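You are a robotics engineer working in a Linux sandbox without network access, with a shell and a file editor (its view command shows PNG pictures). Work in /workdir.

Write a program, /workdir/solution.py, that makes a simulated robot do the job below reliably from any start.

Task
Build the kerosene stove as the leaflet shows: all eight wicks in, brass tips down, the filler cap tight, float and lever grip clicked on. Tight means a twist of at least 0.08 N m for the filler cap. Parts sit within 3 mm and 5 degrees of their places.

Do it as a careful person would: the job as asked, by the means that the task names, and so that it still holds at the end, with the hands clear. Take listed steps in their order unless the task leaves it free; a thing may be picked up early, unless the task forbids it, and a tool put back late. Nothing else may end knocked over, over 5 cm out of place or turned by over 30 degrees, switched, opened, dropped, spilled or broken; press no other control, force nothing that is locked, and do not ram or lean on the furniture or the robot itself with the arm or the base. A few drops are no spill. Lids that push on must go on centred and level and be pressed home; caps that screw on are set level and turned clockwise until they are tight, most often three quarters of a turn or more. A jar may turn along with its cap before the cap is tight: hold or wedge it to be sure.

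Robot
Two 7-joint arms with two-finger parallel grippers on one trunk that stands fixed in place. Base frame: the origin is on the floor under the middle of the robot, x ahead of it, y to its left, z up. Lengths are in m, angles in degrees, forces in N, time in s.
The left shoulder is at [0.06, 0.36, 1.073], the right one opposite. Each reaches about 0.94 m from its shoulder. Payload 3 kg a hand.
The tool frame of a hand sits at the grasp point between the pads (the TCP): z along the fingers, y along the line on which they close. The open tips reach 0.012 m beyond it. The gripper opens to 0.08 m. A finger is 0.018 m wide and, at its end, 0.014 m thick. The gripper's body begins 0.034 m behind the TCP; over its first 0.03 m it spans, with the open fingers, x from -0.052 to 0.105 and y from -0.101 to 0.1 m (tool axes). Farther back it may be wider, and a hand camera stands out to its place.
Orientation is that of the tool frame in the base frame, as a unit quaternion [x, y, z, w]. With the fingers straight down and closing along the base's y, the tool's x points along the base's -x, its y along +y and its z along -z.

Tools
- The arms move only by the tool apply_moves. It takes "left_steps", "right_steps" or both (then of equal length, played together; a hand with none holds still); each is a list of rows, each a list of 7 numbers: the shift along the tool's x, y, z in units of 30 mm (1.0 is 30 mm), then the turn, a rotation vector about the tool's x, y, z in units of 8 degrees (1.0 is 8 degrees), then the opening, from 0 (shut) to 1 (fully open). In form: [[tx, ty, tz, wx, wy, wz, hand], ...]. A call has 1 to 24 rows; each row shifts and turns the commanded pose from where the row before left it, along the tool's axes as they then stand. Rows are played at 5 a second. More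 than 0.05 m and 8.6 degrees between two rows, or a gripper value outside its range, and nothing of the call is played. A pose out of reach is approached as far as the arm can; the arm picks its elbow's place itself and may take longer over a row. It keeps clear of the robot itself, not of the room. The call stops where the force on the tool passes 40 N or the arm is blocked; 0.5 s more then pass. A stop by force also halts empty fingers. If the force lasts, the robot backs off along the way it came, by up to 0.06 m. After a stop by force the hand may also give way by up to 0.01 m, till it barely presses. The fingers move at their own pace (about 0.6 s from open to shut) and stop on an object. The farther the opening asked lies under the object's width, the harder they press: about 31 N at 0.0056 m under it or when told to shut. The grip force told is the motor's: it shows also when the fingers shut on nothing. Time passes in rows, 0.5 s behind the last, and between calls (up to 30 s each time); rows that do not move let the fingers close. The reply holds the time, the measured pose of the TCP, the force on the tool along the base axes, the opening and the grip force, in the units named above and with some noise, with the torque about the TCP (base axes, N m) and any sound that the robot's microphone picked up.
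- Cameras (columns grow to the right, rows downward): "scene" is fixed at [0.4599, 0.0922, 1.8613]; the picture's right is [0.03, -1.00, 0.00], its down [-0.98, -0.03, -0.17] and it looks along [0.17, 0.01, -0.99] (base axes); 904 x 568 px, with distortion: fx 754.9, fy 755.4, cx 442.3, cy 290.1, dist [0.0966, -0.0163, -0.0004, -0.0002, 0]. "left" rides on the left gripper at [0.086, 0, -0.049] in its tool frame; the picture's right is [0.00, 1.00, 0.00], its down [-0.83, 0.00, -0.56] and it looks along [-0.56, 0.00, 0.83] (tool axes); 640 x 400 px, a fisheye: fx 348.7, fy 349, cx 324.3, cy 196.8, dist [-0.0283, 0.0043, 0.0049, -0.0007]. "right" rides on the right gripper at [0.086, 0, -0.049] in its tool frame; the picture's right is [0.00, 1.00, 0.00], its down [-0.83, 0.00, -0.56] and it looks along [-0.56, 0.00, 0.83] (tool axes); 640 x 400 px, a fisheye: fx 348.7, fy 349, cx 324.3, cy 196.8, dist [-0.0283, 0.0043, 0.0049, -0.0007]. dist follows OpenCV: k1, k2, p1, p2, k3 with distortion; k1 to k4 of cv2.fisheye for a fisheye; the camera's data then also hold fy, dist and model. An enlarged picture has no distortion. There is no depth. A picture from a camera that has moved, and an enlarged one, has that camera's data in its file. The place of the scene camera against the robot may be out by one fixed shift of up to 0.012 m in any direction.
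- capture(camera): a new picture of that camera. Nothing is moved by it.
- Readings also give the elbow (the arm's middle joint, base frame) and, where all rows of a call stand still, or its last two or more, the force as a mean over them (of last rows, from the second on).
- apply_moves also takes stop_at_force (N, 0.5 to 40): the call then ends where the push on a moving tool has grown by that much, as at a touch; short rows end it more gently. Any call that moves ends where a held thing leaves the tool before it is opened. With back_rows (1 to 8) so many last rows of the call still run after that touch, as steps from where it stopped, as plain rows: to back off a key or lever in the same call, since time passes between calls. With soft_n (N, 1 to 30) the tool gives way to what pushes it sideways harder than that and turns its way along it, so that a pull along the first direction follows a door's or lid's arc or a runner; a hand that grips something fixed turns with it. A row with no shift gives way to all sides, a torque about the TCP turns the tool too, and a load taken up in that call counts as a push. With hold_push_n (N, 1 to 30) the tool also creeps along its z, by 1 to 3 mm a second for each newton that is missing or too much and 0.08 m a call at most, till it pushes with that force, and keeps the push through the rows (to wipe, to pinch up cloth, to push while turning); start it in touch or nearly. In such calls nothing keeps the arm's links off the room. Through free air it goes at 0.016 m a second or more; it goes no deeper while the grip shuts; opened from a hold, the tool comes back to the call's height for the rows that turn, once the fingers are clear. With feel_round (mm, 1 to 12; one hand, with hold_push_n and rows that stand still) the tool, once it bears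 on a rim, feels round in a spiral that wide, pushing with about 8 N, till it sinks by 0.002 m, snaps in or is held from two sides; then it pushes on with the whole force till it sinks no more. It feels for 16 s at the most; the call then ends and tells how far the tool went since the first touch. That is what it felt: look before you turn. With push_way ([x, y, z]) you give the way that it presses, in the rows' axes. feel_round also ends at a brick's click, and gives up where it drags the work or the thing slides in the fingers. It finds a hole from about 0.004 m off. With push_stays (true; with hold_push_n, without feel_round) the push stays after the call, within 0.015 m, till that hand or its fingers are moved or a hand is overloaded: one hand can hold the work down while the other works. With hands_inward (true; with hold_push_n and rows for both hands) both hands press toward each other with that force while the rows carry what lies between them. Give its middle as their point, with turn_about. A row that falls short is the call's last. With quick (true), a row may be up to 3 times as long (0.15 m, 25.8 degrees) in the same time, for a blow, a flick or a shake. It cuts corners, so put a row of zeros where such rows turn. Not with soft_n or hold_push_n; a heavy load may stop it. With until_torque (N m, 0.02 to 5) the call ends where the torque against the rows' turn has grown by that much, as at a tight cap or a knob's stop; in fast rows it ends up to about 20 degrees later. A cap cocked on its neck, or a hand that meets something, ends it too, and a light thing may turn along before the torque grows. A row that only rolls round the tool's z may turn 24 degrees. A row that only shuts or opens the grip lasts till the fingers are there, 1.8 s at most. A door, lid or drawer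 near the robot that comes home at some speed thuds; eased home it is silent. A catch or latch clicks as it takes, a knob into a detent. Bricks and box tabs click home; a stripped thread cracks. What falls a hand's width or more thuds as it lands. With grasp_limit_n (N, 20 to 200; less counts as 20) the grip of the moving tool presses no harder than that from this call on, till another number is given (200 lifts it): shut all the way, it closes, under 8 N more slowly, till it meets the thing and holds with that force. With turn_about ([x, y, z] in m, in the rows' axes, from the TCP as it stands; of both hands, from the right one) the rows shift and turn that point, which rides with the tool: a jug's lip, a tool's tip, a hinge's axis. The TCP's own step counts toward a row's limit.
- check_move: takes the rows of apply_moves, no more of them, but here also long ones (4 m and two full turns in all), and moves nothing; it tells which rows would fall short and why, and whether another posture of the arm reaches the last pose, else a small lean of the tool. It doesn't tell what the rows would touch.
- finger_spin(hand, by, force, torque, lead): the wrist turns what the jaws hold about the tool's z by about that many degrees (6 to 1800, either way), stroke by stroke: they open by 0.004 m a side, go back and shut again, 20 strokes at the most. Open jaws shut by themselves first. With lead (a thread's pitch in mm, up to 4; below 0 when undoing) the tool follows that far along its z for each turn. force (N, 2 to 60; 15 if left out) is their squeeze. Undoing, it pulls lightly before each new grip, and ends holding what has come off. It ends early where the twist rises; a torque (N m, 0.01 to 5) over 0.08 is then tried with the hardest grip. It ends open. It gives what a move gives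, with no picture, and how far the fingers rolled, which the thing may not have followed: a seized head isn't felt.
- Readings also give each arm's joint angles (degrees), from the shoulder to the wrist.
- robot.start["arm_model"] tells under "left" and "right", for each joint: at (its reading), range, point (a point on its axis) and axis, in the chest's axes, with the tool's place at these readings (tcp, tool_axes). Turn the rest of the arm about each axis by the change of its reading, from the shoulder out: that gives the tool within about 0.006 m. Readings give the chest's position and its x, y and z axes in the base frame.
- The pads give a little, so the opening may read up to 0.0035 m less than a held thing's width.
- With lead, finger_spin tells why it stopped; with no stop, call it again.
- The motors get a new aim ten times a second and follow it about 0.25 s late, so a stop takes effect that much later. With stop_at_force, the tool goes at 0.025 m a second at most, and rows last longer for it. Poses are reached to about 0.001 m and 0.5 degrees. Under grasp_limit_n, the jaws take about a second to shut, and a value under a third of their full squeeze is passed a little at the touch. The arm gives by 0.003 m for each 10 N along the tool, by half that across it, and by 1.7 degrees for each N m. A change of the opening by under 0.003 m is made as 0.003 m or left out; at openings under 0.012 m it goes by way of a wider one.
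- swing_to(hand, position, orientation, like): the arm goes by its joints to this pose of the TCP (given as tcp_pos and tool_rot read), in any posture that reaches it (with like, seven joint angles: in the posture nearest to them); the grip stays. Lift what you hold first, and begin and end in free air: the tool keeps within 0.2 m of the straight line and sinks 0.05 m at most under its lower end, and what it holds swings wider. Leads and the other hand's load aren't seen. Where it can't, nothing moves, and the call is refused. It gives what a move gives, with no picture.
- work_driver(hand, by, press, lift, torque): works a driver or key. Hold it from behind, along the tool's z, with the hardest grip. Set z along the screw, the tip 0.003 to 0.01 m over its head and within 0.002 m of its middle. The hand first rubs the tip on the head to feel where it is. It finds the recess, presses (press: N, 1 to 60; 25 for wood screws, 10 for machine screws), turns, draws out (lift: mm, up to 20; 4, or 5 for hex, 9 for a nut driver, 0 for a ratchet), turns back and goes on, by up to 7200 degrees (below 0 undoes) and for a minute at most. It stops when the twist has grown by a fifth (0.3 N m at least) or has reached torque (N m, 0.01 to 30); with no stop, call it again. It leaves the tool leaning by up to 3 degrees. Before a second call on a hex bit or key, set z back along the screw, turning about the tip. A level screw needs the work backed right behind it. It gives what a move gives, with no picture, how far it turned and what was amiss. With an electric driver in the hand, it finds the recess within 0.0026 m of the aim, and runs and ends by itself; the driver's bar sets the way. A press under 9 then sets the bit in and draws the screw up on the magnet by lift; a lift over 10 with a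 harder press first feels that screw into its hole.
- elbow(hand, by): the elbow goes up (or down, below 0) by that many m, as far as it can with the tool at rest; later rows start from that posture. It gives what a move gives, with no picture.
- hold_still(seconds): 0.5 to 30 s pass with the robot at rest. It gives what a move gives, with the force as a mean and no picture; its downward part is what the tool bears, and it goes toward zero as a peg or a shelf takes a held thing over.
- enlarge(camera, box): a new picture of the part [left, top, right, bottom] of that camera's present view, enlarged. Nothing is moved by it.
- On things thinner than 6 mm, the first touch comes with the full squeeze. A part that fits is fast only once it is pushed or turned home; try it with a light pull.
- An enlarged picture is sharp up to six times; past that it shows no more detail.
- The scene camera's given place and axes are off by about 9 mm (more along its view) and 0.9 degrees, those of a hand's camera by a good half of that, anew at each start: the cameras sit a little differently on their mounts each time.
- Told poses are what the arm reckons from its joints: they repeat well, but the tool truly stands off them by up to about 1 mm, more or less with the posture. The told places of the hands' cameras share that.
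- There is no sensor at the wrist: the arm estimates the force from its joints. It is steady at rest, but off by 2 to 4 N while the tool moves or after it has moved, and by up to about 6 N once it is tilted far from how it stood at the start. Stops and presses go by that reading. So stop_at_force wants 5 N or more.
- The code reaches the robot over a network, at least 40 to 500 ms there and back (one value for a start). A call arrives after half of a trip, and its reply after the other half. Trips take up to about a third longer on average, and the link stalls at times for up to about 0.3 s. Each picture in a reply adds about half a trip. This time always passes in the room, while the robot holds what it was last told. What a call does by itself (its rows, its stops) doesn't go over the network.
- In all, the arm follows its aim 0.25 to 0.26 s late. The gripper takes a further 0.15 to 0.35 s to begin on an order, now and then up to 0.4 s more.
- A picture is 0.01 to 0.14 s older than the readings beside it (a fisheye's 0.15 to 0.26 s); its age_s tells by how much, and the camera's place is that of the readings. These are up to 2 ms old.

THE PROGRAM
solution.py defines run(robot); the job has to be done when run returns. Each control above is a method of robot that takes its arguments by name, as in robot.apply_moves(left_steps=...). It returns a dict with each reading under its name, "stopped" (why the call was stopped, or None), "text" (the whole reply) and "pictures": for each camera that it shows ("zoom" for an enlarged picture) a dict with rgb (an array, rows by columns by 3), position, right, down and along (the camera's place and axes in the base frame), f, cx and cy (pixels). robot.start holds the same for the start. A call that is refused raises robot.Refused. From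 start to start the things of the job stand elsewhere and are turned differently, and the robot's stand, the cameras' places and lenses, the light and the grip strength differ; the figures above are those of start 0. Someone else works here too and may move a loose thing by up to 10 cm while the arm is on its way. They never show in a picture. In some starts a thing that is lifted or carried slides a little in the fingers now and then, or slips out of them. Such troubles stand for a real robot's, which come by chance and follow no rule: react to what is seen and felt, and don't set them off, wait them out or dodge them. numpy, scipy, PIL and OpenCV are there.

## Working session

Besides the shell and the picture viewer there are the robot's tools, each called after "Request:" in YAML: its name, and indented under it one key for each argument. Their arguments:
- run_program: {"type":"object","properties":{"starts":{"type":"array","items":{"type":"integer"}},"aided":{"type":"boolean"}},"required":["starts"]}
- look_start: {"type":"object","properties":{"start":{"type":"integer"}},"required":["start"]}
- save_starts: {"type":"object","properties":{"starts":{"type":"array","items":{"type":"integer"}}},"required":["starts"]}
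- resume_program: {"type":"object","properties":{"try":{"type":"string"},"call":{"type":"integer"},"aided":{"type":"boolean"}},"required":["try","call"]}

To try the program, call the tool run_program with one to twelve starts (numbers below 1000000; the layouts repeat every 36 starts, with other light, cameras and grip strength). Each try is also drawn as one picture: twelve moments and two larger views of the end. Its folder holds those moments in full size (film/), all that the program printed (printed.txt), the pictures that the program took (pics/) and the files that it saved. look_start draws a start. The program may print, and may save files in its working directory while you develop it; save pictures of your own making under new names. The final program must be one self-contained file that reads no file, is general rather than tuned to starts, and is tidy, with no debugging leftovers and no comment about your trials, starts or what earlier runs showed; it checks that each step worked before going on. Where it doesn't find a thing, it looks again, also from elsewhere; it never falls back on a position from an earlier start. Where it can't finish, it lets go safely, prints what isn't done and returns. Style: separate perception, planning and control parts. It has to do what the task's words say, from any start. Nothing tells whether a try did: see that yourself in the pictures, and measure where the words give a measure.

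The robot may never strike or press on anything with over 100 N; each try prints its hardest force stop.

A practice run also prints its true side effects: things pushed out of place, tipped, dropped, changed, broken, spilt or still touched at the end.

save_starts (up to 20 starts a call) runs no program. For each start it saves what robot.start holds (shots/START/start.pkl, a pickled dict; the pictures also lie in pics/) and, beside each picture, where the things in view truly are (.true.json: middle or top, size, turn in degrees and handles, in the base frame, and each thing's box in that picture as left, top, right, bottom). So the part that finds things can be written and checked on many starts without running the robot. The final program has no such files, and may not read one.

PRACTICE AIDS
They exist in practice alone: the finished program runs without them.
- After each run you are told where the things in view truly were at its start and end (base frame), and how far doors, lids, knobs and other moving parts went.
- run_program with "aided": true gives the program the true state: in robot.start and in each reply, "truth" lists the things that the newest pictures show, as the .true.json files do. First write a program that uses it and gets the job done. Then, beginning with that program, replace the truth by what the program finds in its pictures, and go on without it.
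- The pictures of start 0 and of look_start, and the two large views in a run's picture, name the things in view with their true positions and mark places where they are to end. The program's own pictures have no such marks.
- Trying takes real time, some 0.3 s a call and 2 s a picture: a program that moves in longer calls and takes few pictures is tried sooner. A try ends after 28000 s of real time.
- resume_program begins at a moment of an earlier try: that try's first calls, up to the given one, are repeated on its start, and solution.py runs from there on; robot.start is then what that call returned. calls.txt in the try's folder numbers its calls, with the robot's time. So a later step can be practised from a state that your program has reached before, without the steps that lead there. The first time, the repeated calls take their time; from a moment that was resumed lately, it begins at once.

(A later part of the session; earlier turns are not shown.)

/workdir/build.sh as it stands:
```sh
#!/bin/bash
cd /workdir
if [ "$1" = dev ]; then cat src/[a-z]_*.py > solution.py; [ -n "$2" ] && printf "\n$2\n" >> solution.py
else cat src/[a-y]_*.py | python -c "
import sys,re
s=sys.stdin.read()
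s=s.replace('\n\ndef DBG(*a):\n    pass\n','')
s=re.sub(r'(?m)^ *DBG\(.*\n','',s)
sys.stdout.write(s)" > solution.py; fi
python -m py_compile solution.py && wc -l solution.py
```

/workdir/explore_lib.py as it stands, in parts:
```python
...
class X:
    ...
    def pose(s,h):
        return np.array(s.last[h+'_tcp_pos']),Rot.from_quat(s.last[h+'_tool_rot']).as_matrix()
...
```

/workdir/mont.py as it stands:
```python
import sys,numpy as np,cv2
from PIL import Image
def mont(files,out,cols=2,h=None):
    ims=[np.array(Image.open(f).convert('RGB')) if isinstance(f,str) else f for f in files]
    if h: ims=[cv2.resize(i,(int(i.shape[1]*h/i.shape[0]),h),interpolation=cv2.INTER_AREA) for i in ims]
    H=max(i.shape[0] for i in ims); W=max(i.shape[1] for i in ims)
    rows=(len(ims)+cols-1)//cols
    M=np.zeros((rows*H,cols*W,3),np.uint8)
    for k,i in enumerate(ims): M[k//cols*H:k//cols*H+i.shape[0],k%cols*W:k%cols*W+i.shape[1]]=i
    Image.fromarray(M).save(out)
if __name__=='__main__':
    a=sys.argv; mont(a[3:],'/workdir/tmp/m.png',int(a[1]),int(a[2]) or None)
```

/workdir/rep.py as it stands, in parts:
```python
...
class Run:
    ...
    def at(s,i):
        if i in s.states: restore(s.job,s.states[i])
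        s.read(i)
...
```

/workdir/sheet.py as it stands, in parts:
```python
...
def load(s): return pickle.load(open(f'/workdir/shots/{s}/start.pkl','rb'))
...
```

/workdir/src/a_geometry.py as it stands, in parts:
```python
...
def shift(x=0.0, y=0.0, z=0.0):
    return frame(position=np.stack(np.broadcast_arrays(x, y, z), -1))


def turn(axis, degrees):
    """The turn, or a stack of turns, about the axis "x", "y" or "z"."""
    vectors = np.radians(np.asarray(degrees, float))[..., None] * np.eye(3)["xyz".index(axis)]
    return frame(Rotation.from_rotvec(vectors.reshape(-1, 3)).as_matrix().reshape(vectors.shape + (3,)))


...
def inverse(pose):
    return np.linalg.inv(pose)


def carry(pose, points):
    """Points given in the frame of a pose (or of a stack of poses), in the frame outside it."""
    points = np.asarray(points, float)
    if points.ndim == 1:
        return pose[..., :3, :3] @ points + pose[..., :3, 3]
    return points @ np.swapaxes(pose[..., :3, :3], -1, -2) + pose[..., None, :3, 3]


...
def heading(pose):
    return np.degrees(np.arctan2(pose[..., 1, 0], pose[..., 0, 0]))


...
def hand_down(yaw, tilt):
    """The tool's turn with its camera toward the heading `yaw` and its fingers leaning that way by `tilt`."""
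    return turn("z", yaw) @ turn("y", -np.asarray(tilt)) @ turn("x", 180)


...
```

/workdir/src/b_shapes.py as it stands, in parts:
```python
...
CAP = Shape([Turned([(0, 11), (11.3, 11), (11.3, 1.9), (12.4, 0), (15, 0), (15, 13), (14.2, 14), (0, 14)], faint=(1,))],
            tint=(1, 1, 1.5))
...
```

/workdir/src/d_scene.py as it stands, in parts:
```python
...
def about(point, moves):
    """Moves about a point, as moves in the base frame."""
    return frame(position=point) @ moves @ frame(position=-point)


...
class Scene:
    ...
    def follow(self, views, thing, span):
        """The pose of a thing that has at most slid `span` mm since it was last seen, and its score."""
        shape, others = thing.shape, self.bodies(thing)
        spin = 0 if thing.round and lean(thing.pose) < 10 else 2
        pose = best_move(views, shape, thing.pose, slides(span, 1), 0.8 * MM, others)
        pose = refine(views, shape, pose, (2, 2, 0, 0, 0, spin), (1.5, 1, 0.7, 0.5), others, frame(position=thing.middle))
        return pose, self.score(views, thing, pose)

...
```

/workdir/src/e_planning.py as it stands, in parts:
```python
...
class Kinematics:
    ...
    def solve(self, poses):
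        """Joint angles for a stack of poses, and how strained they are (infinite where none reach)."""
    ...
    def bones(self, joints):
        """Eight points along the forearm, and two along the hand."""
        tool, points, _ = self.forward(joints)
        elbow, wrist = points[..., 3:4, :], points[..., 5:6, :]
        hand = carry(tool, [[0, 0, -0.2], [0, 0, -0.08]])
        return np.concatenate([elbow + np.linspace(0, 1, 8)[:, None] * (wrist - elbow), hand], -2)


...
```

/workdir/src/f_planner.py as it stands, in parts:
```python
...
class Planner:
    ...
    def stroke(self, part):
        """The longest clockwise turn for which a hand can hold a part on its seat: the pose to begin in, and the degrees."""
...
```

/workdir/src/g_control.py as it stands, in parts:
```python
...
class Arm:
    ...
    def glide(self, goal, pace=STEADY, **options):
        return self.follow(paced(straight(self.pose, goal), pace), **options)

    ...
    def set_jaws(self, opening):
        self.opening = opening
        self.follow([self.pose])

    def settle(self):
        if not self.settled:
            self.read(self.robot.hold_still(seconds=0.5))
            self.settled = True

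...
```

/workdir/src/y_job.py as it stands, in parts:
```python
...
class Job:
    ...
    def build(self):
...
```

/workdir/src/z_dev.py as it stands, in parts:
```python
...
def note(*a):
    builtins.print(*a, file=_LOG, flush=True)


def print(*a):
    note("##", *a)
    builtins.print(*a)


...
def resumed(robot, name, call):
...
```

```bash
cd /workdir && grep -v '^  [0-9]' runs/016_start16/log.txt | cut -c1-330 | sed 's/np.float64//g'
```

```text
([('filler', [0.606, -0.08, 0.815], None), ('lever ', [0.747, 0.019, 0.82], None)], {'name': 'stove wick', 'centre': [0.521, 0.182, 0.797], 'size': [0.007, 0.007, 0.092], 'yaw': -90.0, 'tilt': 0, 'foot_top_z': [0.751, 0.843]})
stroke 0 before [0.29 0.02 0.1 ] [-2.6  1.6  0.8] 0.029
   a 14 -13.6 0.21 [0.34 0.03 0.2 ] [-3.8  0.6  0.8] 0.8222  
   a 28 -27.7 0.12 [ 0.3  -0.18  0.13] [-5.1  0.4  0.4] 0.8221  
   a 42 -41.9 0.01 [ 0.44  0.09 -0.02] [-3.7 -0.3  0.7] 0.822  
   a 56 -55.9 0.15 [0.38 0.15 0.15] [-4.1  0.7  1. ] 0.822  
   a 70 -69.6 0.12 [ 0.13 -0.02  0.12] [-0.9  0.2 -2.2] 0.822  
([('filler', [0.607, -0.081, 0.815], None), ('lever ', [0.747, 0.019, 0.82], None)], '')
   open [0.25 0.   0.04] [-1.4  0.   0.6]
stroke 1 before [0.2  0.09 0.35] [-0.6  0.  -0.5] 0.0293
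   a 14 -14.1 0.2 [0.39 0.   0.19] [ 1.7 -1.8 -1. ] 0.8225  
   a 28 -28.3 0.2 [ 0.41 -0.08  0.18] [ 1.6 -2.1  0.6] 0.8225  
   a 42 -41.8 0.17 [ 0.32 -0.02  0.17] [ 3.2 -0.2 -0.1] 0.8225  
   a 56 -56.0 0.18 [ 0.3  -0.04  0.18] [ 2.4 -1.1 -0.2] 0.8224  
   a 70 -70.2 0.23 [ 0.06 -0.02  0.23] [ 4.4 -1.1 -0.5] 0.8223  
([('filler', [0.607, -0.081, 0.814], None), ('lever ', [0.747, 0.019, 0.82], None)], '')
   open [ 0.36 -0.04  0.22] [-2.1 -0.4  0.1]
stroke 2 before [0.21 0.08 0.11] [-0.3 -0.7  1.5] 0.029
   a 14 -13.7 0.12 [ 0.15 -0.17  0.15] [-2.8  2.7  1.1] 0.823  
   a 28 -27.8 0.22 [ 0.27 -0.1   0.23] [-3.1  2.5  0.2] 0.8229  
   a 42 -41.9 0.07 [ 0.19 -0.11  0.09] [-2.7  2.7  1. ] 0.8228  
   a 56 -55.7 0.07 [0.42 0.   0.09] [-2.3  2.4  1.1] 0.8227  
   a 70 -69.9 0.25 [0.37 0.   0.26] [-2.8  2.9  0.9] 0.8226  
([('filler', [0.606, -0.08, 0.814], None), ('lever ', [0.747, 0.019, 0.82], None)], '')
   open [ 0.06 -0.04  0.08] [-0.5  1.1  0.8]
stroke 3 before [ 0.44 -0.15  0.23] [-2.7 -0.8  1.2] 0.0288
   a 14 -14.1 0.11 [ 0.26 -0.13  0.11] [-4.   0.1  0.1] 0.822  
   a 28 -27.8 0.0 [ 0.2   0.01 -0.02] [-3.2  0.7  0.5] 0.8219  
   a 42 -42.2 0.2 [ 0.31 -0.05  0.17] [-4.   2.5  0.9] 0.822  
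   a 56 -55.9 0.17 [ 0.3  -0.09  0.17] [-4.5 -0.5  0.5] 0.822  
   a 70 -69.6 0.29 [0.33 0.12 0.25] [-2.   1.7  0.5] 0.8219  
([('filler', [0.607, -0.081, 0.813], None), ('lever ', [0.747, 0.019, 0.82], None)], '')
   open [ 0.24 -0.15  0.18] [-1.4 -1.2  0.9]
stroke 4 before [0.3  0.   0.06] [-0.1 -1.3  0.5] 0.029
   a 14 -14.1 0.17 [0.4  0.06 0.17] [-1.3 -0.9  0.7] 0.8228  
   a 28 -27.9 0.11 [ 0.26 -0.22  0.11] [-2.5  0.1  0.8] 0.8227  
   a 42 -42.2 0.07 [0.19 0.03 0.08] [ 0.   0.8 -0.1] 0.8226  
   a 56 -56.0 0.25 [0.31 0.02 0.23] [-1.1 -0.3  0.2] 0.8225  
   a 70 -70.0 0.2 [0.19 0.01 0.19] [-1.2  1.   0.5] 0.8224  
([('filler', [0.607, -0.081, 0.813], None), ('lever ', [0.747, 0.019, 0.82], None)], '')
   open [0.13 0.06 0.18] [-0.5  1.5  0.6]
stroke 5 before [ 0.33 -0.15  0.09] [-0.8 -0.4  0.5] 0.0288
   a 14 -13.7 0.01 [0.36 0.09 0.03] [-4.5  0.8  0.1] 0.8224  
   a 28 -27.6 0.06 [0.23 0.03 0.08] [-5.   1.   1.6] 0.8224  
   a 42 -41.9 0.23 [0.35 0.06 0.24] [-3.4  1.1  0.6] 0.8224  
   a 56 -55.7 -0.14 [ 0.23 -0.01 -0.12] [-4.3  1.3  1.1] 0.8223  
   a 70 -69.8 -0.04 [ 0.31 -0.05 -0.05] [-4.3  2.9  0.8] 0.8222  
([('filler', [0.607, -0.081, 0.813], None), ('lever ', [0.747, 0.019, 0.82], None)], '')
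   open [ 0.31 -0.14  0.02] [-1.6 -1.   0.4]
stroke 6 before [0.33 0.03 0.03] [-2.7  0.8  0.6] 0.0286
   a 14 -14.0 0.15 [0.33 0.03 0.15] [-2.7  4.   0.6] 0.8224  
   a 28 -28.3 -0.01 [ 0.27  0.08 -0.03] [-1.1  2.6  0.9] 0.8223  
   a 42 -42.3 0.03 [0.16 0.08 0.02] [-0.4  0.3 -3.2] 0.8222  
   a 56 -56.0 0.09 [ 0.17 -0.02  0.1 ] [-2.2  0.1 -2.2] 0.8222  
   a 70 -70.2 0.29 [ 0.05 -0.01  0.27] [-0.7  0.3 -2.8] 0.8223  
([('filler', [0.607, -0.082, 0.813], None), ('lever ', [0.747, 0.018, 0.82], None)], '')
   open [ 0.2  -0.16  0.04] [-1.1 -0.7  0.9]
stroke 7 before [0.28 0.01 0.13] [-2.4  1.2  4.5] 0.0293
   a 14 -13.7 0.05 [ 0.24 -0.04  0.05] [-3.   1.2  3.5] 0.823  
   a 28 -27.9 0.15 [0.42 0.02 0.15] [-2.8  1.5  4.6] 0.823  
   a 42 -41.8 0.09 [0.29 0.02 0.09] [-1.7  0.8  2.6] 0.8229  
   a 56 -55.8 0.32 [ 0.18 -0.08  0.32] [-1.7  0.8  3.8] 0.8228  
   a 70 -70.0 0.17 [0.17 0.04 0.17] [-3.4  1.4  4. ] 0.8227  
([('filler', [0.606, -0.081, 0.812], None), ('lever ', [0.747, 0.018, 0.82], None)], '')
   open [ 0.32 -0.13  0.12] [-1.4  0.2  0.6]
stroke 8 before [0.31 0.06 0.2 ] [-0.6  1.6  1.2] 0.029
   a 14 -14.2 0.19 [ 0.31 -0.13  0.2 ] [-1.5  2.4 -0.1] 0.8213  
   a 28 -28.1 0.1 [ 0.28 -0.22  0.12] [-4.8  4.2  0.1] 0.8213  
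   a 42 -42.3 0.16 [0.41 0.02 0.16] [-3.7  3.2  0.3] 0.8213  
   a 56 -56.1 0.06 [-0.02 -0.03  0.09] [-0.9  2.5 -1. ] 0.8212  
   a 70 -70.1 0.19 [ 0.4  -0.28  0.19] [-0.4 -0.2 -2.1] 0.8212  
([('filler', [0.608, -0.082, 0.812], None), ('lever ', [0.748, 0.018, 0.82], None)], '')
   open [ 0.38 -0.02  0.14] [-4.  1. -1.]
```

```bash
cd /workdir && tail -3 runs/016_start16/calls.txt; tail -3 runs/016_start16/log.txt | cut -c1-150; cat > tmp/exp.py <<'EOF'
def _run(robot):
    job = resumed(robot, "016_start16", 373)
    arm, part = job.arms[0], job.scene.parts[2]
    start, axis = arm.pose, arm.pose[:3, 3]
    def tr():
        r = robot.enlarge(camera="left", box=[100, 0, 540, 400])
        return [(t["name"][:6], t["centre"], t["yaw"]) for t in r["truth"] if t["name"] in ("filler cap", "lever grip")]
    note(tr())
    first = None
    for k in range(3):
        arm.set_jaws(0); arm.settle()
        note("stroke", k, "before", arm.torque, arm.force, arm.width)
        for a in range(0, 70, 7):
            arm.follow(about(axis, turn("z", -np.array([a + 3.5, a + 7]))) @ start, about(axis, turn("z", -a)) @ start if a else None)
            h = arm.heard
            arm.settle()
            t = tr()
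            note("   a", a + 7, round(heading(arm.pose) - heading(start), 1), arm.torque, arm.force, round(arm.pose[2, 3], 4), h, arm.heard, t)
            first = first or t[1][2]
            if abs(t[1][2] - first) > 12:
                return
        arm.set_jaws(0.036)
        arm.glide(start)
EOF
./build.sh dev "$(cat tmp/exp.py | sed 's/%/%%/g')"
```

```text
371 522.5 s apply_moves
372 523.6 s hold_still
373 526.4 s apply_moves
  371 apply l  n1 t522.5 [0.6055, -0.0802, 0.8207] yaw-35 tilt-0 q[19, 48, 24, 89, -24, 48, -163] F[-4.1, 1.0, -1.1] Tz0.15 w0.0356   
   open [ 0.38 -0.02  0.14] [-4.  1. -1.]
  373 apply l  n11 t526.4 [0.6071, -0.0797, 0.8233] yaw35 tilt-0 q[28, 46, 13, 89, -12, 46, -100] F[-1.0, -0.2, -0.2] Tz0.23 w0.0359   
2036 solution.py
```

Request:
resume_program:
  try: "016_start16"
  call: 373
  aided: true

```text
start 16: the program ran to its end; ended at 621 s after 103 calls; force stops 0; side effects: none; picture: runs/017_start16/film.png
truly, at the start (base frame, m): stove wick middle [0.521, 0.182, 0.797], turned -90.0 degrees; stove wick middle [0.559, 0.182, 0.797], turned -90.0 degrees; stove wick middle [0.521, 0.144, 0.797], turned -90.0 degrees; stove wick middle [0.559, 0.144, 0.797], turned -90.0 degrees; stove wick middle [0.521, 0.106, 0.797], turned -90.0 degrees; stove wick middle [0.559, 0.106, 0.797], turned -90.0 degrees; stove wick middle [0.521, 0.068, 0.797], turned -90.0 degrees; stove wick middle [0.559, 0.068, 0.797], turned -90.0 degrees; inner sleeve middle [0.483, -0.085, 0.796], turned 36.0 degrees; outer sleeve middle [0.72, -0.27, 0.794], turned -90.0 degrees; heat jacket middle [0.694, -0.478, 0.792], turned -82.0 degrees; flame plate middle [0.503, -0.363, 0.761], turned 57.0 degrees; pot stand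 middle [0.723, 0.256, 0.821], turned -120.0 degrees; filler cap middle [0.487, -0.272, 0.758], turned -69.0 degrees; oil float middle [0.54, -0.16, 0.765], turned -90.0 degrees; lever grip middle [0.662, 0.07, 0.762], turned 98.0 degrees
truly, at the end (base frame, m): stove wick middle [0.521, 0.182, 0.797], turned -90.0 degrees; stove wick middle [0.559, 0.182, 0.797], turned -90.0 degrees; stove wick middle [0.521, 0.144, 0.797], turned -90.0 degrees; stove wick middle [0.559, 0.144, 0.797], turned -90.0 degrees; stove wick middle [0.521, 0.106, 0.797], turned -90.0 degrees; stove wick middle [0.559, 0.106, 0.797], turned -90.0 degrees; stove wick middle [0.521, 0.068, 0.797], turned -90.0 degrees; stove wick middle [0.559, 0.068, 0.797], turned -90.0 degrees; inner sleeve middle [0.483, -0.085, 0.796], turned 36.0 degrees; outer sleeve middle [0.72, -0.27, 0.794], turned -90.0 degrees; heat jacket middle [0.695, -0.478, 0.792], turned -82.0 degrees; flame plate middle [0.503, -0.363, 0.761], turned 57.0 degrees; pot stand middle [0.723, 0.256, 0.821], turned -120.0 degrees; filler cap middle [0.609, -0.08, 0.811], turned -104.0 degrees; oil float middle [0.735, -0.154, 0.819], turned -130.0 degrees; lever grip middle [0.75, 0.018, 0.82], turned 103.0 degrees
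cpu 4
```

```bash
cd /workdir && grep -v '^  [0-9]' runs/017_start16/log.txt | cut -c1-230 | sed 's/np.float64//g'
```

```text
[('filler', [0.609, -0.08, 0.811], -15.0), ('lever ', [0.75, 0.019, 0.82], 103.0)]
stroke 0 before [-0.02 -0.09  0.18] [-0.9 -0.4 -0.5] 0.0288
   a 7 -6.8 [ 0.31 -0.05  0.  ] [-2.2  0.7  0.5] 0.8239   [('filler', [0.609, -0.079, 0.811], -22.0), ('lever ', [0.75, 0.019, 0.82], 103.0)]
   a 14 -14.0 [ 0.33 -0.04  0.2 ] [-2.1  2.4  1.3] 0.8239   [('filler', [0.609, -0.079, 0.811], -29.0), ('lever ', [0.75, 0.019, 0.82], 103.0)]
   a 21 -21.1 [0.34 0.02 0.09] [-2.6  2.   0.2] 0.8238   [('filler', [0.609, -0.079, 0.811], -36.0), ('lever ', [0.75, 0.019, 0.82], 103.0)]
   a 28 -27.8 [ 0.1  -0.22  0.2 ] [-3.3  3.   0.2] 0.8238   [('filler', [0.609, -0.08, 0.811], -43.0), ('lever ', [0.75, 0.019, 0.82], 103.0)]
   a 35 -34.9 [ 0.22 -0.04  0.07] [-2.   1.9  1.3] 0.8237   [('filler', [0.609, -0.08, 0.811], -51.0), ('lever ', [0.75, 0.019, 0.82], 103.0)]
   a 42 -42.1 [ 0.09 -0.16  0.08] [-3.9  5.7  1.7] 0.8237   [('filler', [0.609, -0.08, 0.811], -58.0), ('lever ', [0.75, 0.019, 0.82], 103.0)]
   a 49 -49.1 [ 0.26 -0.09  0.18] [-3.7  4.2  1.3] 0.8237   [('filler', [0.609, -0.08, 0.811], -65.0), ('lever ', [0.75, 0.019, 0.82], 103.0)]
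   a 56 -55.9 [ 0.17 -0.23  0.11] [-5.2  5.4  1.9] 0.8237   [('filler', [0.609, -0.08, 0.811], -72.0), ('lever ', [0.75, 0.019, 0.82], 103.0)]
   a 63 -62.8 [ 0.22 -0.01  0.11] [-3.5  4.6  0.5] 0.8237   [('filler', [0.609, -0.08, 0.811], -79.0), ('lever ', [0.75, 0.019, 0.82], 103.0)]
   a 70 -70.1 [ 0.41 -0.07  0.2 ] [-3.4  4.2  1.3] 0.8236   [('filler', [0.609, -0.08, 0.811], -86.0), ('lever ', [0.75, 0.019, 0.82], 103.0)]
stroke 1 before [0.22 0.04 0.22] [-1.4  0.8 -0.5] 0.029
   a 7 -7.0 [0.29 0.1  0.24] [-1.7 -2.3 -0.3] 0.8233   [('filler', [0.609, -0.08, 0.811], -93.0), ('lever ', [0.75, 0.018, 0.82], 103.0)]
   a 14 -13.8 [ 0.17 -0.09  0.25] [-3.  -1.4  0.3] 0.8232   [('filler', [0.609, -0.08, 0.811], -99.0), ('lever ', [0.75, 0.018, 0.82], 103.0)]
   a 21 -20.5 [ 0.37 -0.07  0.36] [-4.4 -1.2  0. ] 0.8233   [('filler', [0.609, -0.08, 0.811], -104.0), ('lever ', [0.75, 0.018, 0.82], 103.0)]
   a 28 -27.9 [ 0.41 -0.06  0.24] [-2.2  1.1 -0.5] 0.8239   [('filler', [0.609, -0.08, 0.811], -104.0), ('lever ', [0.75, 0.018, 0.82], 103.0)]
   a 35 -34.8 [0.25 0.13 0.31] [-1.4  3.1  1.5] 0.8242   [('filler', [0.609, -0.08, 0.811], -104.0), ('lever ', [0.75, 0.018, 0.82], 103.0)]
   a 42 -41.6 [ 0.27 -0.04  0.35] [-2.3  2.4 -0.4] 0.8244   [('filler', [0.609, -0.08, 0.811], -104.0), ('lever ', [0.75, 0.018, 0.82], 103.0)]
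   a 49 -48.7 [ 0.09 -0.05  0.37] [-1.   3.3 -0.5] 0.8246   [('filler', [0.609, -0.08, 0.811], -104.0), ('lever ', [0.75, 0.018, 0.82], 103.0)]
   a 56 -55.9 [ 0.12 -0.1   0.09] [ 0.3  2.9 -0.4] 0.8248   [('filler', [0.609, -0.08, 0.811], -104.0), ('lever ', [0.75, 0.018, 0.82], 103.0)]
   a 63 -62.6 [ 0.21 -0.11  0.25] [-1.   3.9  0.4] 0.825   [('filler', [0.609, -0.08, 0.811], -104.0), ('lever ', [0.75, 0.018, 0.82], 103.0)]
   a 70 -69.6 [0.2  0.   0.44] [ 0.   4.7 -0.2] 0.8251   [('filler', [0.609, -0.08, 0.811], -104.0), ('lever ', [0.75, 0.018, 0.82], 103.0)]
stroke 2 before [ 0.13 -0.17  0.01] [-1.7 -0.3 -0.2] 0.0288
   a 7 -6.7 [0.23 0.01 0.43] [-1.3  0.3  1.1] 0.8242   [('filler', [0.609, -0.08, 0.811], -105.0), ('lever ', [0.751, 0.018, 0.82], 103.0)]
   a 14 -13.9 [0.25 0.15 0.33] [-3.6  1.8  1.2] 0.8242   [('filler', [0.609, -0.08, 0.811], -105.0), ('lever ', [0.751, 0.018, 0.82], 103.0)]
   a 21 -21.0 [ 0.25 -0.14  0.36] [-2.7  2.3  0.9] 0.824   [('filler', [0.609, -0.08, 0.811], -105.0), ('lever ', [0.751, 0.018, 0.82], 103.0)]
   a 28 -28.0 [ 0.29 -0.04  0.28] [-4.3  3.4  1.4] 0.8238   [('filler', [0.609, -0.08, 0.811], -105.0), ('lever ', [0.751, 0.018, 0.82], 103.0)]
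   a 35 -34.8 [0.36 0.03 0.21] [-1.5  3.7  1.1] 0.8238   [('filler', [0.609, -0.08, 0.811], -105.0), ('lever ', [0.751, 0.018, 0.82], 103.0)]
   a 42 -41.6 [0.25 0.05 0.34] [-2.1  3.1  1.3] 0.8237   [('filler', [0.609, -0.08, 0.811], -105.0), ('lever ', [0.751, 0.018, 0.82], 103.0)]
   a 49 -48.7 [ 0.27 -0.15  0.26] [-1.8  2.8  1.3] 0.8239   [('filler', [0.609, -0.08, 0.811], -105.0), ('lever ', [0.751, 0.018, 0.82], 103.0)]
   a 56 -56.0 [ 0.32 -0.05  0.22] [0.4 4.3 0.2] 0.8239   [('filler', [0.609, -0.08, 0.811], -104.0), ('lever ', [0.751, 0.018, 0.82], 103.0)]
   a 63 -62.7 [ 0.37 -0.1   0.23] [-0.4  4.   0.3] 0.8238   [('filler', [0.609, -0.08, 0.811], -104.0), ('lever ', [0.751, 0.018, 0.82], 103.0)]
   a 70 -69.5 [ 0.25 -0.2   0.42] [-1.2  4.3  1.4] 0.8239   [('filler', [0.609, -0.08, 0.811], -105.0), ('lever ', [0.751, 0.018, 0.82], 103.0)]
```

```bash
cd /workdir
sed -n '/^HELD float/,/^DONE float/p' runs/015_start16/log.txt | cut -c1-330 | grep -v enlar; python - <<'EOF'
import pickle
r=pickle.load(open('/workdir/runs/015_start16/rec.pkl','rb'))
print([ (i,x[2].get('left_gripper_force'),x[2].get('right_gripper_force')) for i,x in enumerate(r) if isinstance(x[2],dict) and max(x[2].get('left_gripper_force',0),x[2].get('right_gripper_force',0))>5][::8])
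EOF
```

```text
HELD float 0.7 (2,) moved [-0.5, 0.8, -0.7] by 0.3 yaw -0.0 [true1: err [0.3, 0.5, 0.4] tilt 0 vs 0.4]
  159 apply r {'stop_at_force': 12} n1 t263.7 [0.7326, -0.1527, 0.8528] yaw129 tilt0 q[4, 44, 16, 88, -15, 50, 76] F[-0.9, -1.4, 1.9] Tz-0.11 w0.0189   
  160 apply r {'stop_at_force': 12} n3 t264.9 [0.7326, -0.1535, 0.8423] yaw129 tilt1 q[4, 45, 16, 88, -15, 49, 76] F[-0.6, 0.1, 0.5] Tz-0.04 w0.0189   
  161 apply r {'stop_at_force': 12} n1 t265.8 [0.7324, -0.1523, 0.8404] yaw130 tilt-0 q[4, 45, 16, 89, -15, 48, 76] F[-2.4, -0.4, -0.4] Tz-0.05 w0.0189   
  162 apply r {'stop_at_force': 12} n3 t267.0 [0.7323, -0.1532, 0.8349] yaw129 tilt0 q[4, 45, 16, 88, -15, 49, 76] F[0.0, -0.8, -0.8] Tz-0.08 w0.0189   
  163 apply r {'stop_at_force': 28} n14 t270.4 [0.7332, -0.1531, 0.8335] yaw129 tilt-0 q[3, 46, 17, 88, -17, 49, 77] F[-6.9, -3.4, 19.8] Tz-0.07 w0.0189   
PRESSED [0.9, 0.1, -1.4] [-6.9, -3.4, 19.8] 
  164 apply r  n1 t272.5 [0.7331, -0.1533, 0.8338] yaw129 tilt-0 q[3, 46, 17, 88, -17, 48, 77] F[0.0, -0.8, 0.7] Tz0.02 w0.0299   
  165 apply r  n4 t274.0 [0.7324, -0.1531, 0.851] yaw129 tilt0 q[3, 44, 18, 88, -16, 50, 76] F[0.4, 0.4, 0.5] Tz-0.08 w0.0299   
TANK tank 0.75 () moved [0.1, -0.1, 0.0] by 0.0 yaw 0.0 
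SEAT float 0.62 (2,) moved [-0.3, 0.1, 0.5] by 0.1 yaw 40.2 [true1: err [0.4, 0.8, 0.6] tilt 0 vs 0.4]
  171 apply r  n1 t278.7 [0.7324, -0.1531, 0.8512] yaw129 tilt0 q[3, 44, 18, 88, -16, 50, 76] F[0.4, 0.4, 0.6] Tz-0.07 w0.0   cpu1.1
  173 apply r  n3 t280.1 [0.7325, -0.153, 0.8751] yaw129 tilt0 q[2, 42, 18, 88, -15, 53, 76] F[-0.3, 0.0, -0.6] Tz-0.14 w0.0   
  174 apply r  n3 t281.3 [0.7326, -0.1522, 0.8749] yaw135 tilt0 q[2, 42, 19, 89, -16, 52, 71] F[-2.6, -1.2, 1.1] Tz-0.11 w0.0   
  175 apply r  n1 t282.2 [0.7321, -0.1523, 0.8667] yaw135 tilt0 q[2, 43, 19, 89, -16, 51, 71] F[0.3, 1.7, 0.3] Tz0.09 w0.0   
  176 apply r {'stop_at_force': 12} n1 t283.0 [0.7322, -0.1523, 0.8618] yaw135 tilt0 q[2, 43, 19, 89, -16, 51, 71] F[-0.6, 0.2, 0.2] Tz0.01 w0.0   
  177 apply r {'stop_at_force': 12} n3 t284.2 [0.7327, -0.1523, 0.855] yaw135 tilt-0 q[2, 44, 18, 89, -16, 50, 71] F[-2.0, 0.3, 0.3] Tz0.0 w0.0   
  178 apply r {'stop_at_force': 12} n3 t285.5 [0.7324, -0.1524, 0.8498] yaw135 tilt-0 q[2, 44, 18, 89, -17, 50, 71] F[-1.4, 0.1, -2.9] Tz0.0 w0.0   
  179 apply r {'stop_at_force': 32} n18 t289.7 [0.7325, -0.1523, 0.8449] yaw135 tilt-0 q[3, 45, 18, 89, -16, 49, 71] F[-9.3, -5.2, 25.5] Tz-0.11 w0.0  HEARD snap 
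PRESSED [0.1, 0.1, -4.9] [-9.3, -5.2, 25.5] snap
  180 apply r  n4 t291.1 [0.7324, -0.1521, 0.8635] yaw135 tilt0 q[2, 43, 18, 89, -16, 51, 71] F[-1.5, -3.0, 1.9] Tz-0.15 w0.0   
  181 apply r  n1 t292.6 [0.7324, -0.1521, 0.8633] yaw135 tilt0 q[2, 43, 18, 89, -16, 51, 71] F[-1.3, -3.3, 2.1] Tz-0.16 w0.0495   
TANK tank 0.78 () moved [0.4, 0.1, 0.0] by 0.0 yaw 0.1 
SEAT float 0.62 (2,) moved [0.2, 0.1, -1.2] by 0.1 yaw 0.1 [true1: err [0.6, -0.1, 0.4] tilt 0 vs 0.3]
DONE float [0.1, -0.0, 0.7] 0.3 True
[(111, 23.7, 0.0), (124, 23.3, 0.0), (152, 0.1, 23.4), (171, 0.0, 18.5), (180, 0.1, 18.4), (209, 23.4, 0.0), (250, 0.0, 22.7), (263, 0.0, 22.4)]
```

```bash
cd /workdir && python - <<'EOF'
import pickle
r=pickle.load(open('/workdir/runs/015_start16/rec.pkl','rb'))
for i in (163,164,165,179,180):
    t=r[i][2]['text']; print(i,[[round(x,2) for x in row] for row in r[i][1]['right_steps']][:5],'\n',[l for l in t.split('\n') if not l.startswith(('left','chest','truth','right_j','right_el'))][:14])
EOF
```

```text
163 [[-0.0, 0.0, 0.03, -0.0, -0.0, 0.0, 0.0], [-0.0, 0.0, 0.03, -0.0, -0.0, 0.0, 0.0], [-0.0, 0.0, 0.03, -0.0, -0.0, 0.0, 0.0], [-0.0, 0.0, 0.03, -0.0, -0.0, 0.0, 0.0], [-0.0, 0.0, 0.03, -0.0, -0.0, 0.0, 0.0]] 
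 ['t: 270.4', 'right_tcp_pos: [0.7332, -0.1531, 0.8335]', 'right_tool_rot: [0.427, 0.904, -0.001, 0.001]', 'right_wrist_force: [-6.9, -3.4, 19.8]', 'right_torque: [0.05, 0.28, -0.07]', 'right_gripper_width: 0.0189', 'right_gripper_force: 22.7', "right joints allow a turn about the tool's z of: [70.0, -300.0]"]
164 [[-0.0, 0.0, -0.0, -0.0, -0.0, -0.0, 0.38]] 
 ['t: 272.5', 'right_tcp_pos: [0.7331, -0.1533, 0.8338]', 'right_tool_rot: [0.427, 0.904, -0.001, 0.001]', 'right_wrist_force: [0.0, -0.8, 0.7]', 'right_mean force: [-0.16, -0.72, 0.91]', 'right_torque: [0.1, 0.1, 0.02]', 'right_gripper_width: 0.0299', 'right_gripper_force: 0.0', "right joints allow a turn about the tool's z of: [70.0, -300.0]"]
165 [[-0.0, -0.0, -0.17, -0.0, -0.0, -0.0, 0.38], [-0.0, -0.0, -0.34, -0.0, -0.0, -0.0, 0.38], [-0.0, -0.0, -0.34, -0.0, 0.0, -0.0, 0.38], [-0.0, -0.0, -0.17, -0.0, 0.0, -0.0, 0.38]] 
 ['t: 274.0', 'right_tcp_pos: [0.7324, -0.1531, 0.851]', 'right_tool_rot: [0.427, 0.904, -0.003, -0.003]', 'right_wrist_force: [0.4, 0.4, 0.5]', 'right_torque: [-0.09, 0.18, -0.08]', 'right_gripper_width: 0.0299', 'right_gripper_force: 0.1', "right joints allow a turn about the tool's z of: [70.0, -300.0]"]
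179 [[0.0, 0.0, 0.03, -0.0, -0.0, -0.0, 0.0], [0.0, 0.0, 0.03, -0.0, -0.0, -0.0, 0.0], [0.0, 0.0, 0.03, -0.0, -0.0, -0.0, 0.0], [0.0, 0.0, 0.03, -0.0, -0.0, -0.0, 0.0], [0.0, 0.0, 0.03, -0.0, -0.0, -0.0, 0.0]] 
 ['t: 289.7', 'right_tcp_pos: [0.7325, -0.1523, 0.8449]', 'right_tool_rot: [0.382, 0.924, 0.0, 0.001]', 'right_wrist_force: [-9.3, -5.2, 25.5]', 'right_torque: [0.1, 0.42, -0.11]', 'right_gripper_width: 0.0', 'right_gripper_force: 18.1', "right joints allow a turn about the tool's z of: [80.0, -300.0]", 'heard: snap']
180 [[-0.0, 0.0, -0.18, -0.0, -0.0, 0.0, 0.0], [-0.0, 0.0, -0.35, -0.0, -0.0, 0.0, 0.0], [-0.0, 0.0, -0.35, -0.0, -0.0, 0.0, 0.0], [-0.0, 0.0, -0.18, -0.0, -0.0, 0.0, 0.0]] 
 ['t: 291.1', 'right_tcp_pos: [0.7324, -0.1521, 0.8635]', 'right_tool_rot: [0.383, 0.924, 0.0, 0.0]', 'right_wrist_force: [-1.5, -3.0, 1.9]', 'right_torque: [0.47, 0.0, -0.15]', 'right_gripper_width: 0.0', 'right_gripper_force: 18.4', "right joints allow a turn about the tool's z of: [80.0, -300.0]"]
```

```bash
cd /workdir && cat > u1.py <<'EOF'
from rep import *
R=Run('015'); R.at(100); a=R.arms[0]
for pos in ((.44,.46,1.10),(.47,.44,1.10),(.5,.46,1.08),(.5,.42,1.1)):
  for yaw,tilt in ((135,-12),(120,-20),(120,-28),(115,-34)):
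    p=shift(*pos)@hand_down(yaw,tilt); j,s=a.kinematics.solve(p[None]); 
    cam=inverse(p@a.lens)
    ang=[np.degrees(np.arctan2(carry(cam,t)[:2],carry(cam,t)[2])).round().tolist() for t in ([.54,-.13,.8],[.84,.02,.8],[.84,.02,.98],[.54,.13,.8],[.84,.2,.8])]
    print(pos,yaw,tilt,j[0].round(),s.round(2),a.kinematics.bones(j)[0][[0,7]].round(2).tolist(),ang)
print(a.kinematics.low,a.kinematics.high)
EOF
python u1.py
```

```text
(0.44, 0.46, 1.1) 135 -12 [-19. -32.  -0. 147.  12.  60. -70.] [0.01] [[-0.03, 0.33, 1.38], [0.33, 0.45, 1.3]] [[-28.0, 14.0], [-2.0, 18.0], [-3.0, 31.0], [-17.0, 4.0], [9.0, 13.0]]
(0.44, 0.46, 1.1) 120 -20 [-23. -30.  -0. 146.  22.  64. -93.] [0.04] [[-0.02, 0.33, 1.39], [0.33, 0.47, 1.3]] [[-16.0, 10.0], [10.0, 11.0], [11.0, 24.0], [-8.0, -0.0], [20.0, 5.0]]
(0.44, 0.46, 1.1) 120 -28 [ -26.  -30.   -0.  147.   31.   65. -100.] [0.08] [[-0.02, 0.32, 1.39], [0.32, 0.49, 1.29]] [[-16.0, 3.0], [10.0, 4.0], [11.0, 17.0], [-8.0, -7.0], [20.0, -2.0]]
(0.44, 0.46, 1.1) 115 -34 [ -29.  -28.   -0.  145.   36.   70. -109.] [0.11] [[-0.01, 0.32, 1.39], [0.33, 0.51, 1.29]] [[-12.0, -2.0], [14.0, -2.0], [15.0, 12.0], [-5.0, -12.0], [24.0, -8.0]]
(0.47, 0.44, 1.1) 135 -12 [-15. -27.  -0. 144.  12.  58. -66.] [0.01] [[-0.01, 0.34, 1.39], [0.36, 0.44, 1.3]] [[-29.0, 13.0], [-3.0, 17.0], [-3.0, 31.0], [-19.0, 1.0], [9.0, 12.0]]
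(0.47, 0.44, 1.1) 120 -20 [-18. -26.  -0. 143.  22.  61. -89.] [0.04] [[-0.0, 0.34, 1.39], [0.36, 0.46, 1.29]] [[-18.0, 9.0], [9.0, 10.0], [10.0, 24.0], [-10.0, -3.0], [19.0, 3.0]]
(0.47, 0.44, 1.1) 120 -28 [-21. -27.  -0. 144.  32.  62. -96.] [0.08] [[-0.0, 0.34, 1.39], [0.35, 0.47, 1.29]] [[-18.0, 2.0], [9.0, 3.0], [10.0, 17.0], [-11.0, -9.0], [19.0, -4.0]]
(0.47, 0.44, 1.1) 115 -34 [ -24.  -25.   -0.  143.   38.   66. -106.] [0.12] [[0.01, 0.34, 1.39], [0.35, 0.49, 1.29]] [[-14.0, -3.0], [13.0, -3.0], [14.0, 12.0], [-8.0, -14.0], [23.0, -10.0]]
(0.5, 0.46, 1.08) 135 -12 [-16. -20.  -0. 140.  13.  54. -68.] [0.01] [[0.03, 0.35, 1.4], [0.39, 0.46, 1.28]] [[-33.0, 14.0], [-6.0, 18.0], [-7.0, 32.0], [-23.0, 3.0], [6.0, 13.0]]
(0.5, 0.46, 1.08) 120 -20 [-19. -19.  -0. 139.  23.  58. -92.] [0.04] [[0.04, 0.35, 1.4], [0.39, 0.48, 1.28]] [[-21.0, 10.0], [6.0, 11.0], [7.0, 26.0], [-15.0, -1.0], [16.0, 5.0]]
(0.5, 0.46, 1.08) 120 -28 [-22. -19.  -0. 140.  33.  59. -99.] [0.09] [[0.04, 0.35, 1.4], [0.38, 0.49, 1.27]] [[-21.0, 4.0], [6.0, 4.0], [7.0, 19.0], [-15.0, -7.0], [16.0, -2.0]]
(0.5, 0.46, 1.08) 115 -34 [ -24.  -17.   -0.  139.   39.   64. -109.] [0.12] [[0.05, 0.35, 1.4], [0.39, 0.51, 1.27]] [[-17.0, -1.0], [10.0, -1.0], [11.0, 14.0], [-12.0, -12.0], [20.0, -8.0]]
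(0.5, 0.42, 1.1) 135 -12 [-11. -23.  -0. 140.  12.  57. -62.] [0.01] [[0.01, 0.35, 1.4], [0.39, 0.42, 1.29]] [[-31.0, 11.0], [-4.0, 16.0], [-4.0, 30.0], [-21.0, -1.0], [8.0, 10.0]]
(0.5, 0.42, 1.1) 120 -20 [-14. -22.  -0. 140.  23.  59. -86.] [0.04] [[0.02, 0.35, 1.4], [0.39, 0.44, 1.29]] [[-20.0, 8.0], [8.0, 8.0], [9.0, 23.0], [-13.0, -5.0], [18.0, 1.0]]
(0.5, 0.42, 1.1) 120 -28 [-17. -23.  -0. 141.  32.  59. -93.] [0.09] [[0.02, 0.35, 1.4], [0.38, 0.46, 1.29]] [[-20.0, 1.0], [8.0, 2.0], [9.0, 16.0], [-13.0, -12.0], [19.0, -6.0]]
(0.5, 0.42, 1.1) 115 -34 [ -19.  -21.   -0.  140.   39.   63. -103.] [0.12] [[0.03, 0.35, 1.4], [0.38, 0.47, 1.28]] [[-16.0, -4.0], [12.0, -4.0], [13.0, 11.0], [-11.0, -16.0], [23.0, -12.0]]
[-164.  -99. -164.    6. -164.  -33. -209.] [164.  99. 164. 174. 164. 179. 119.]
```

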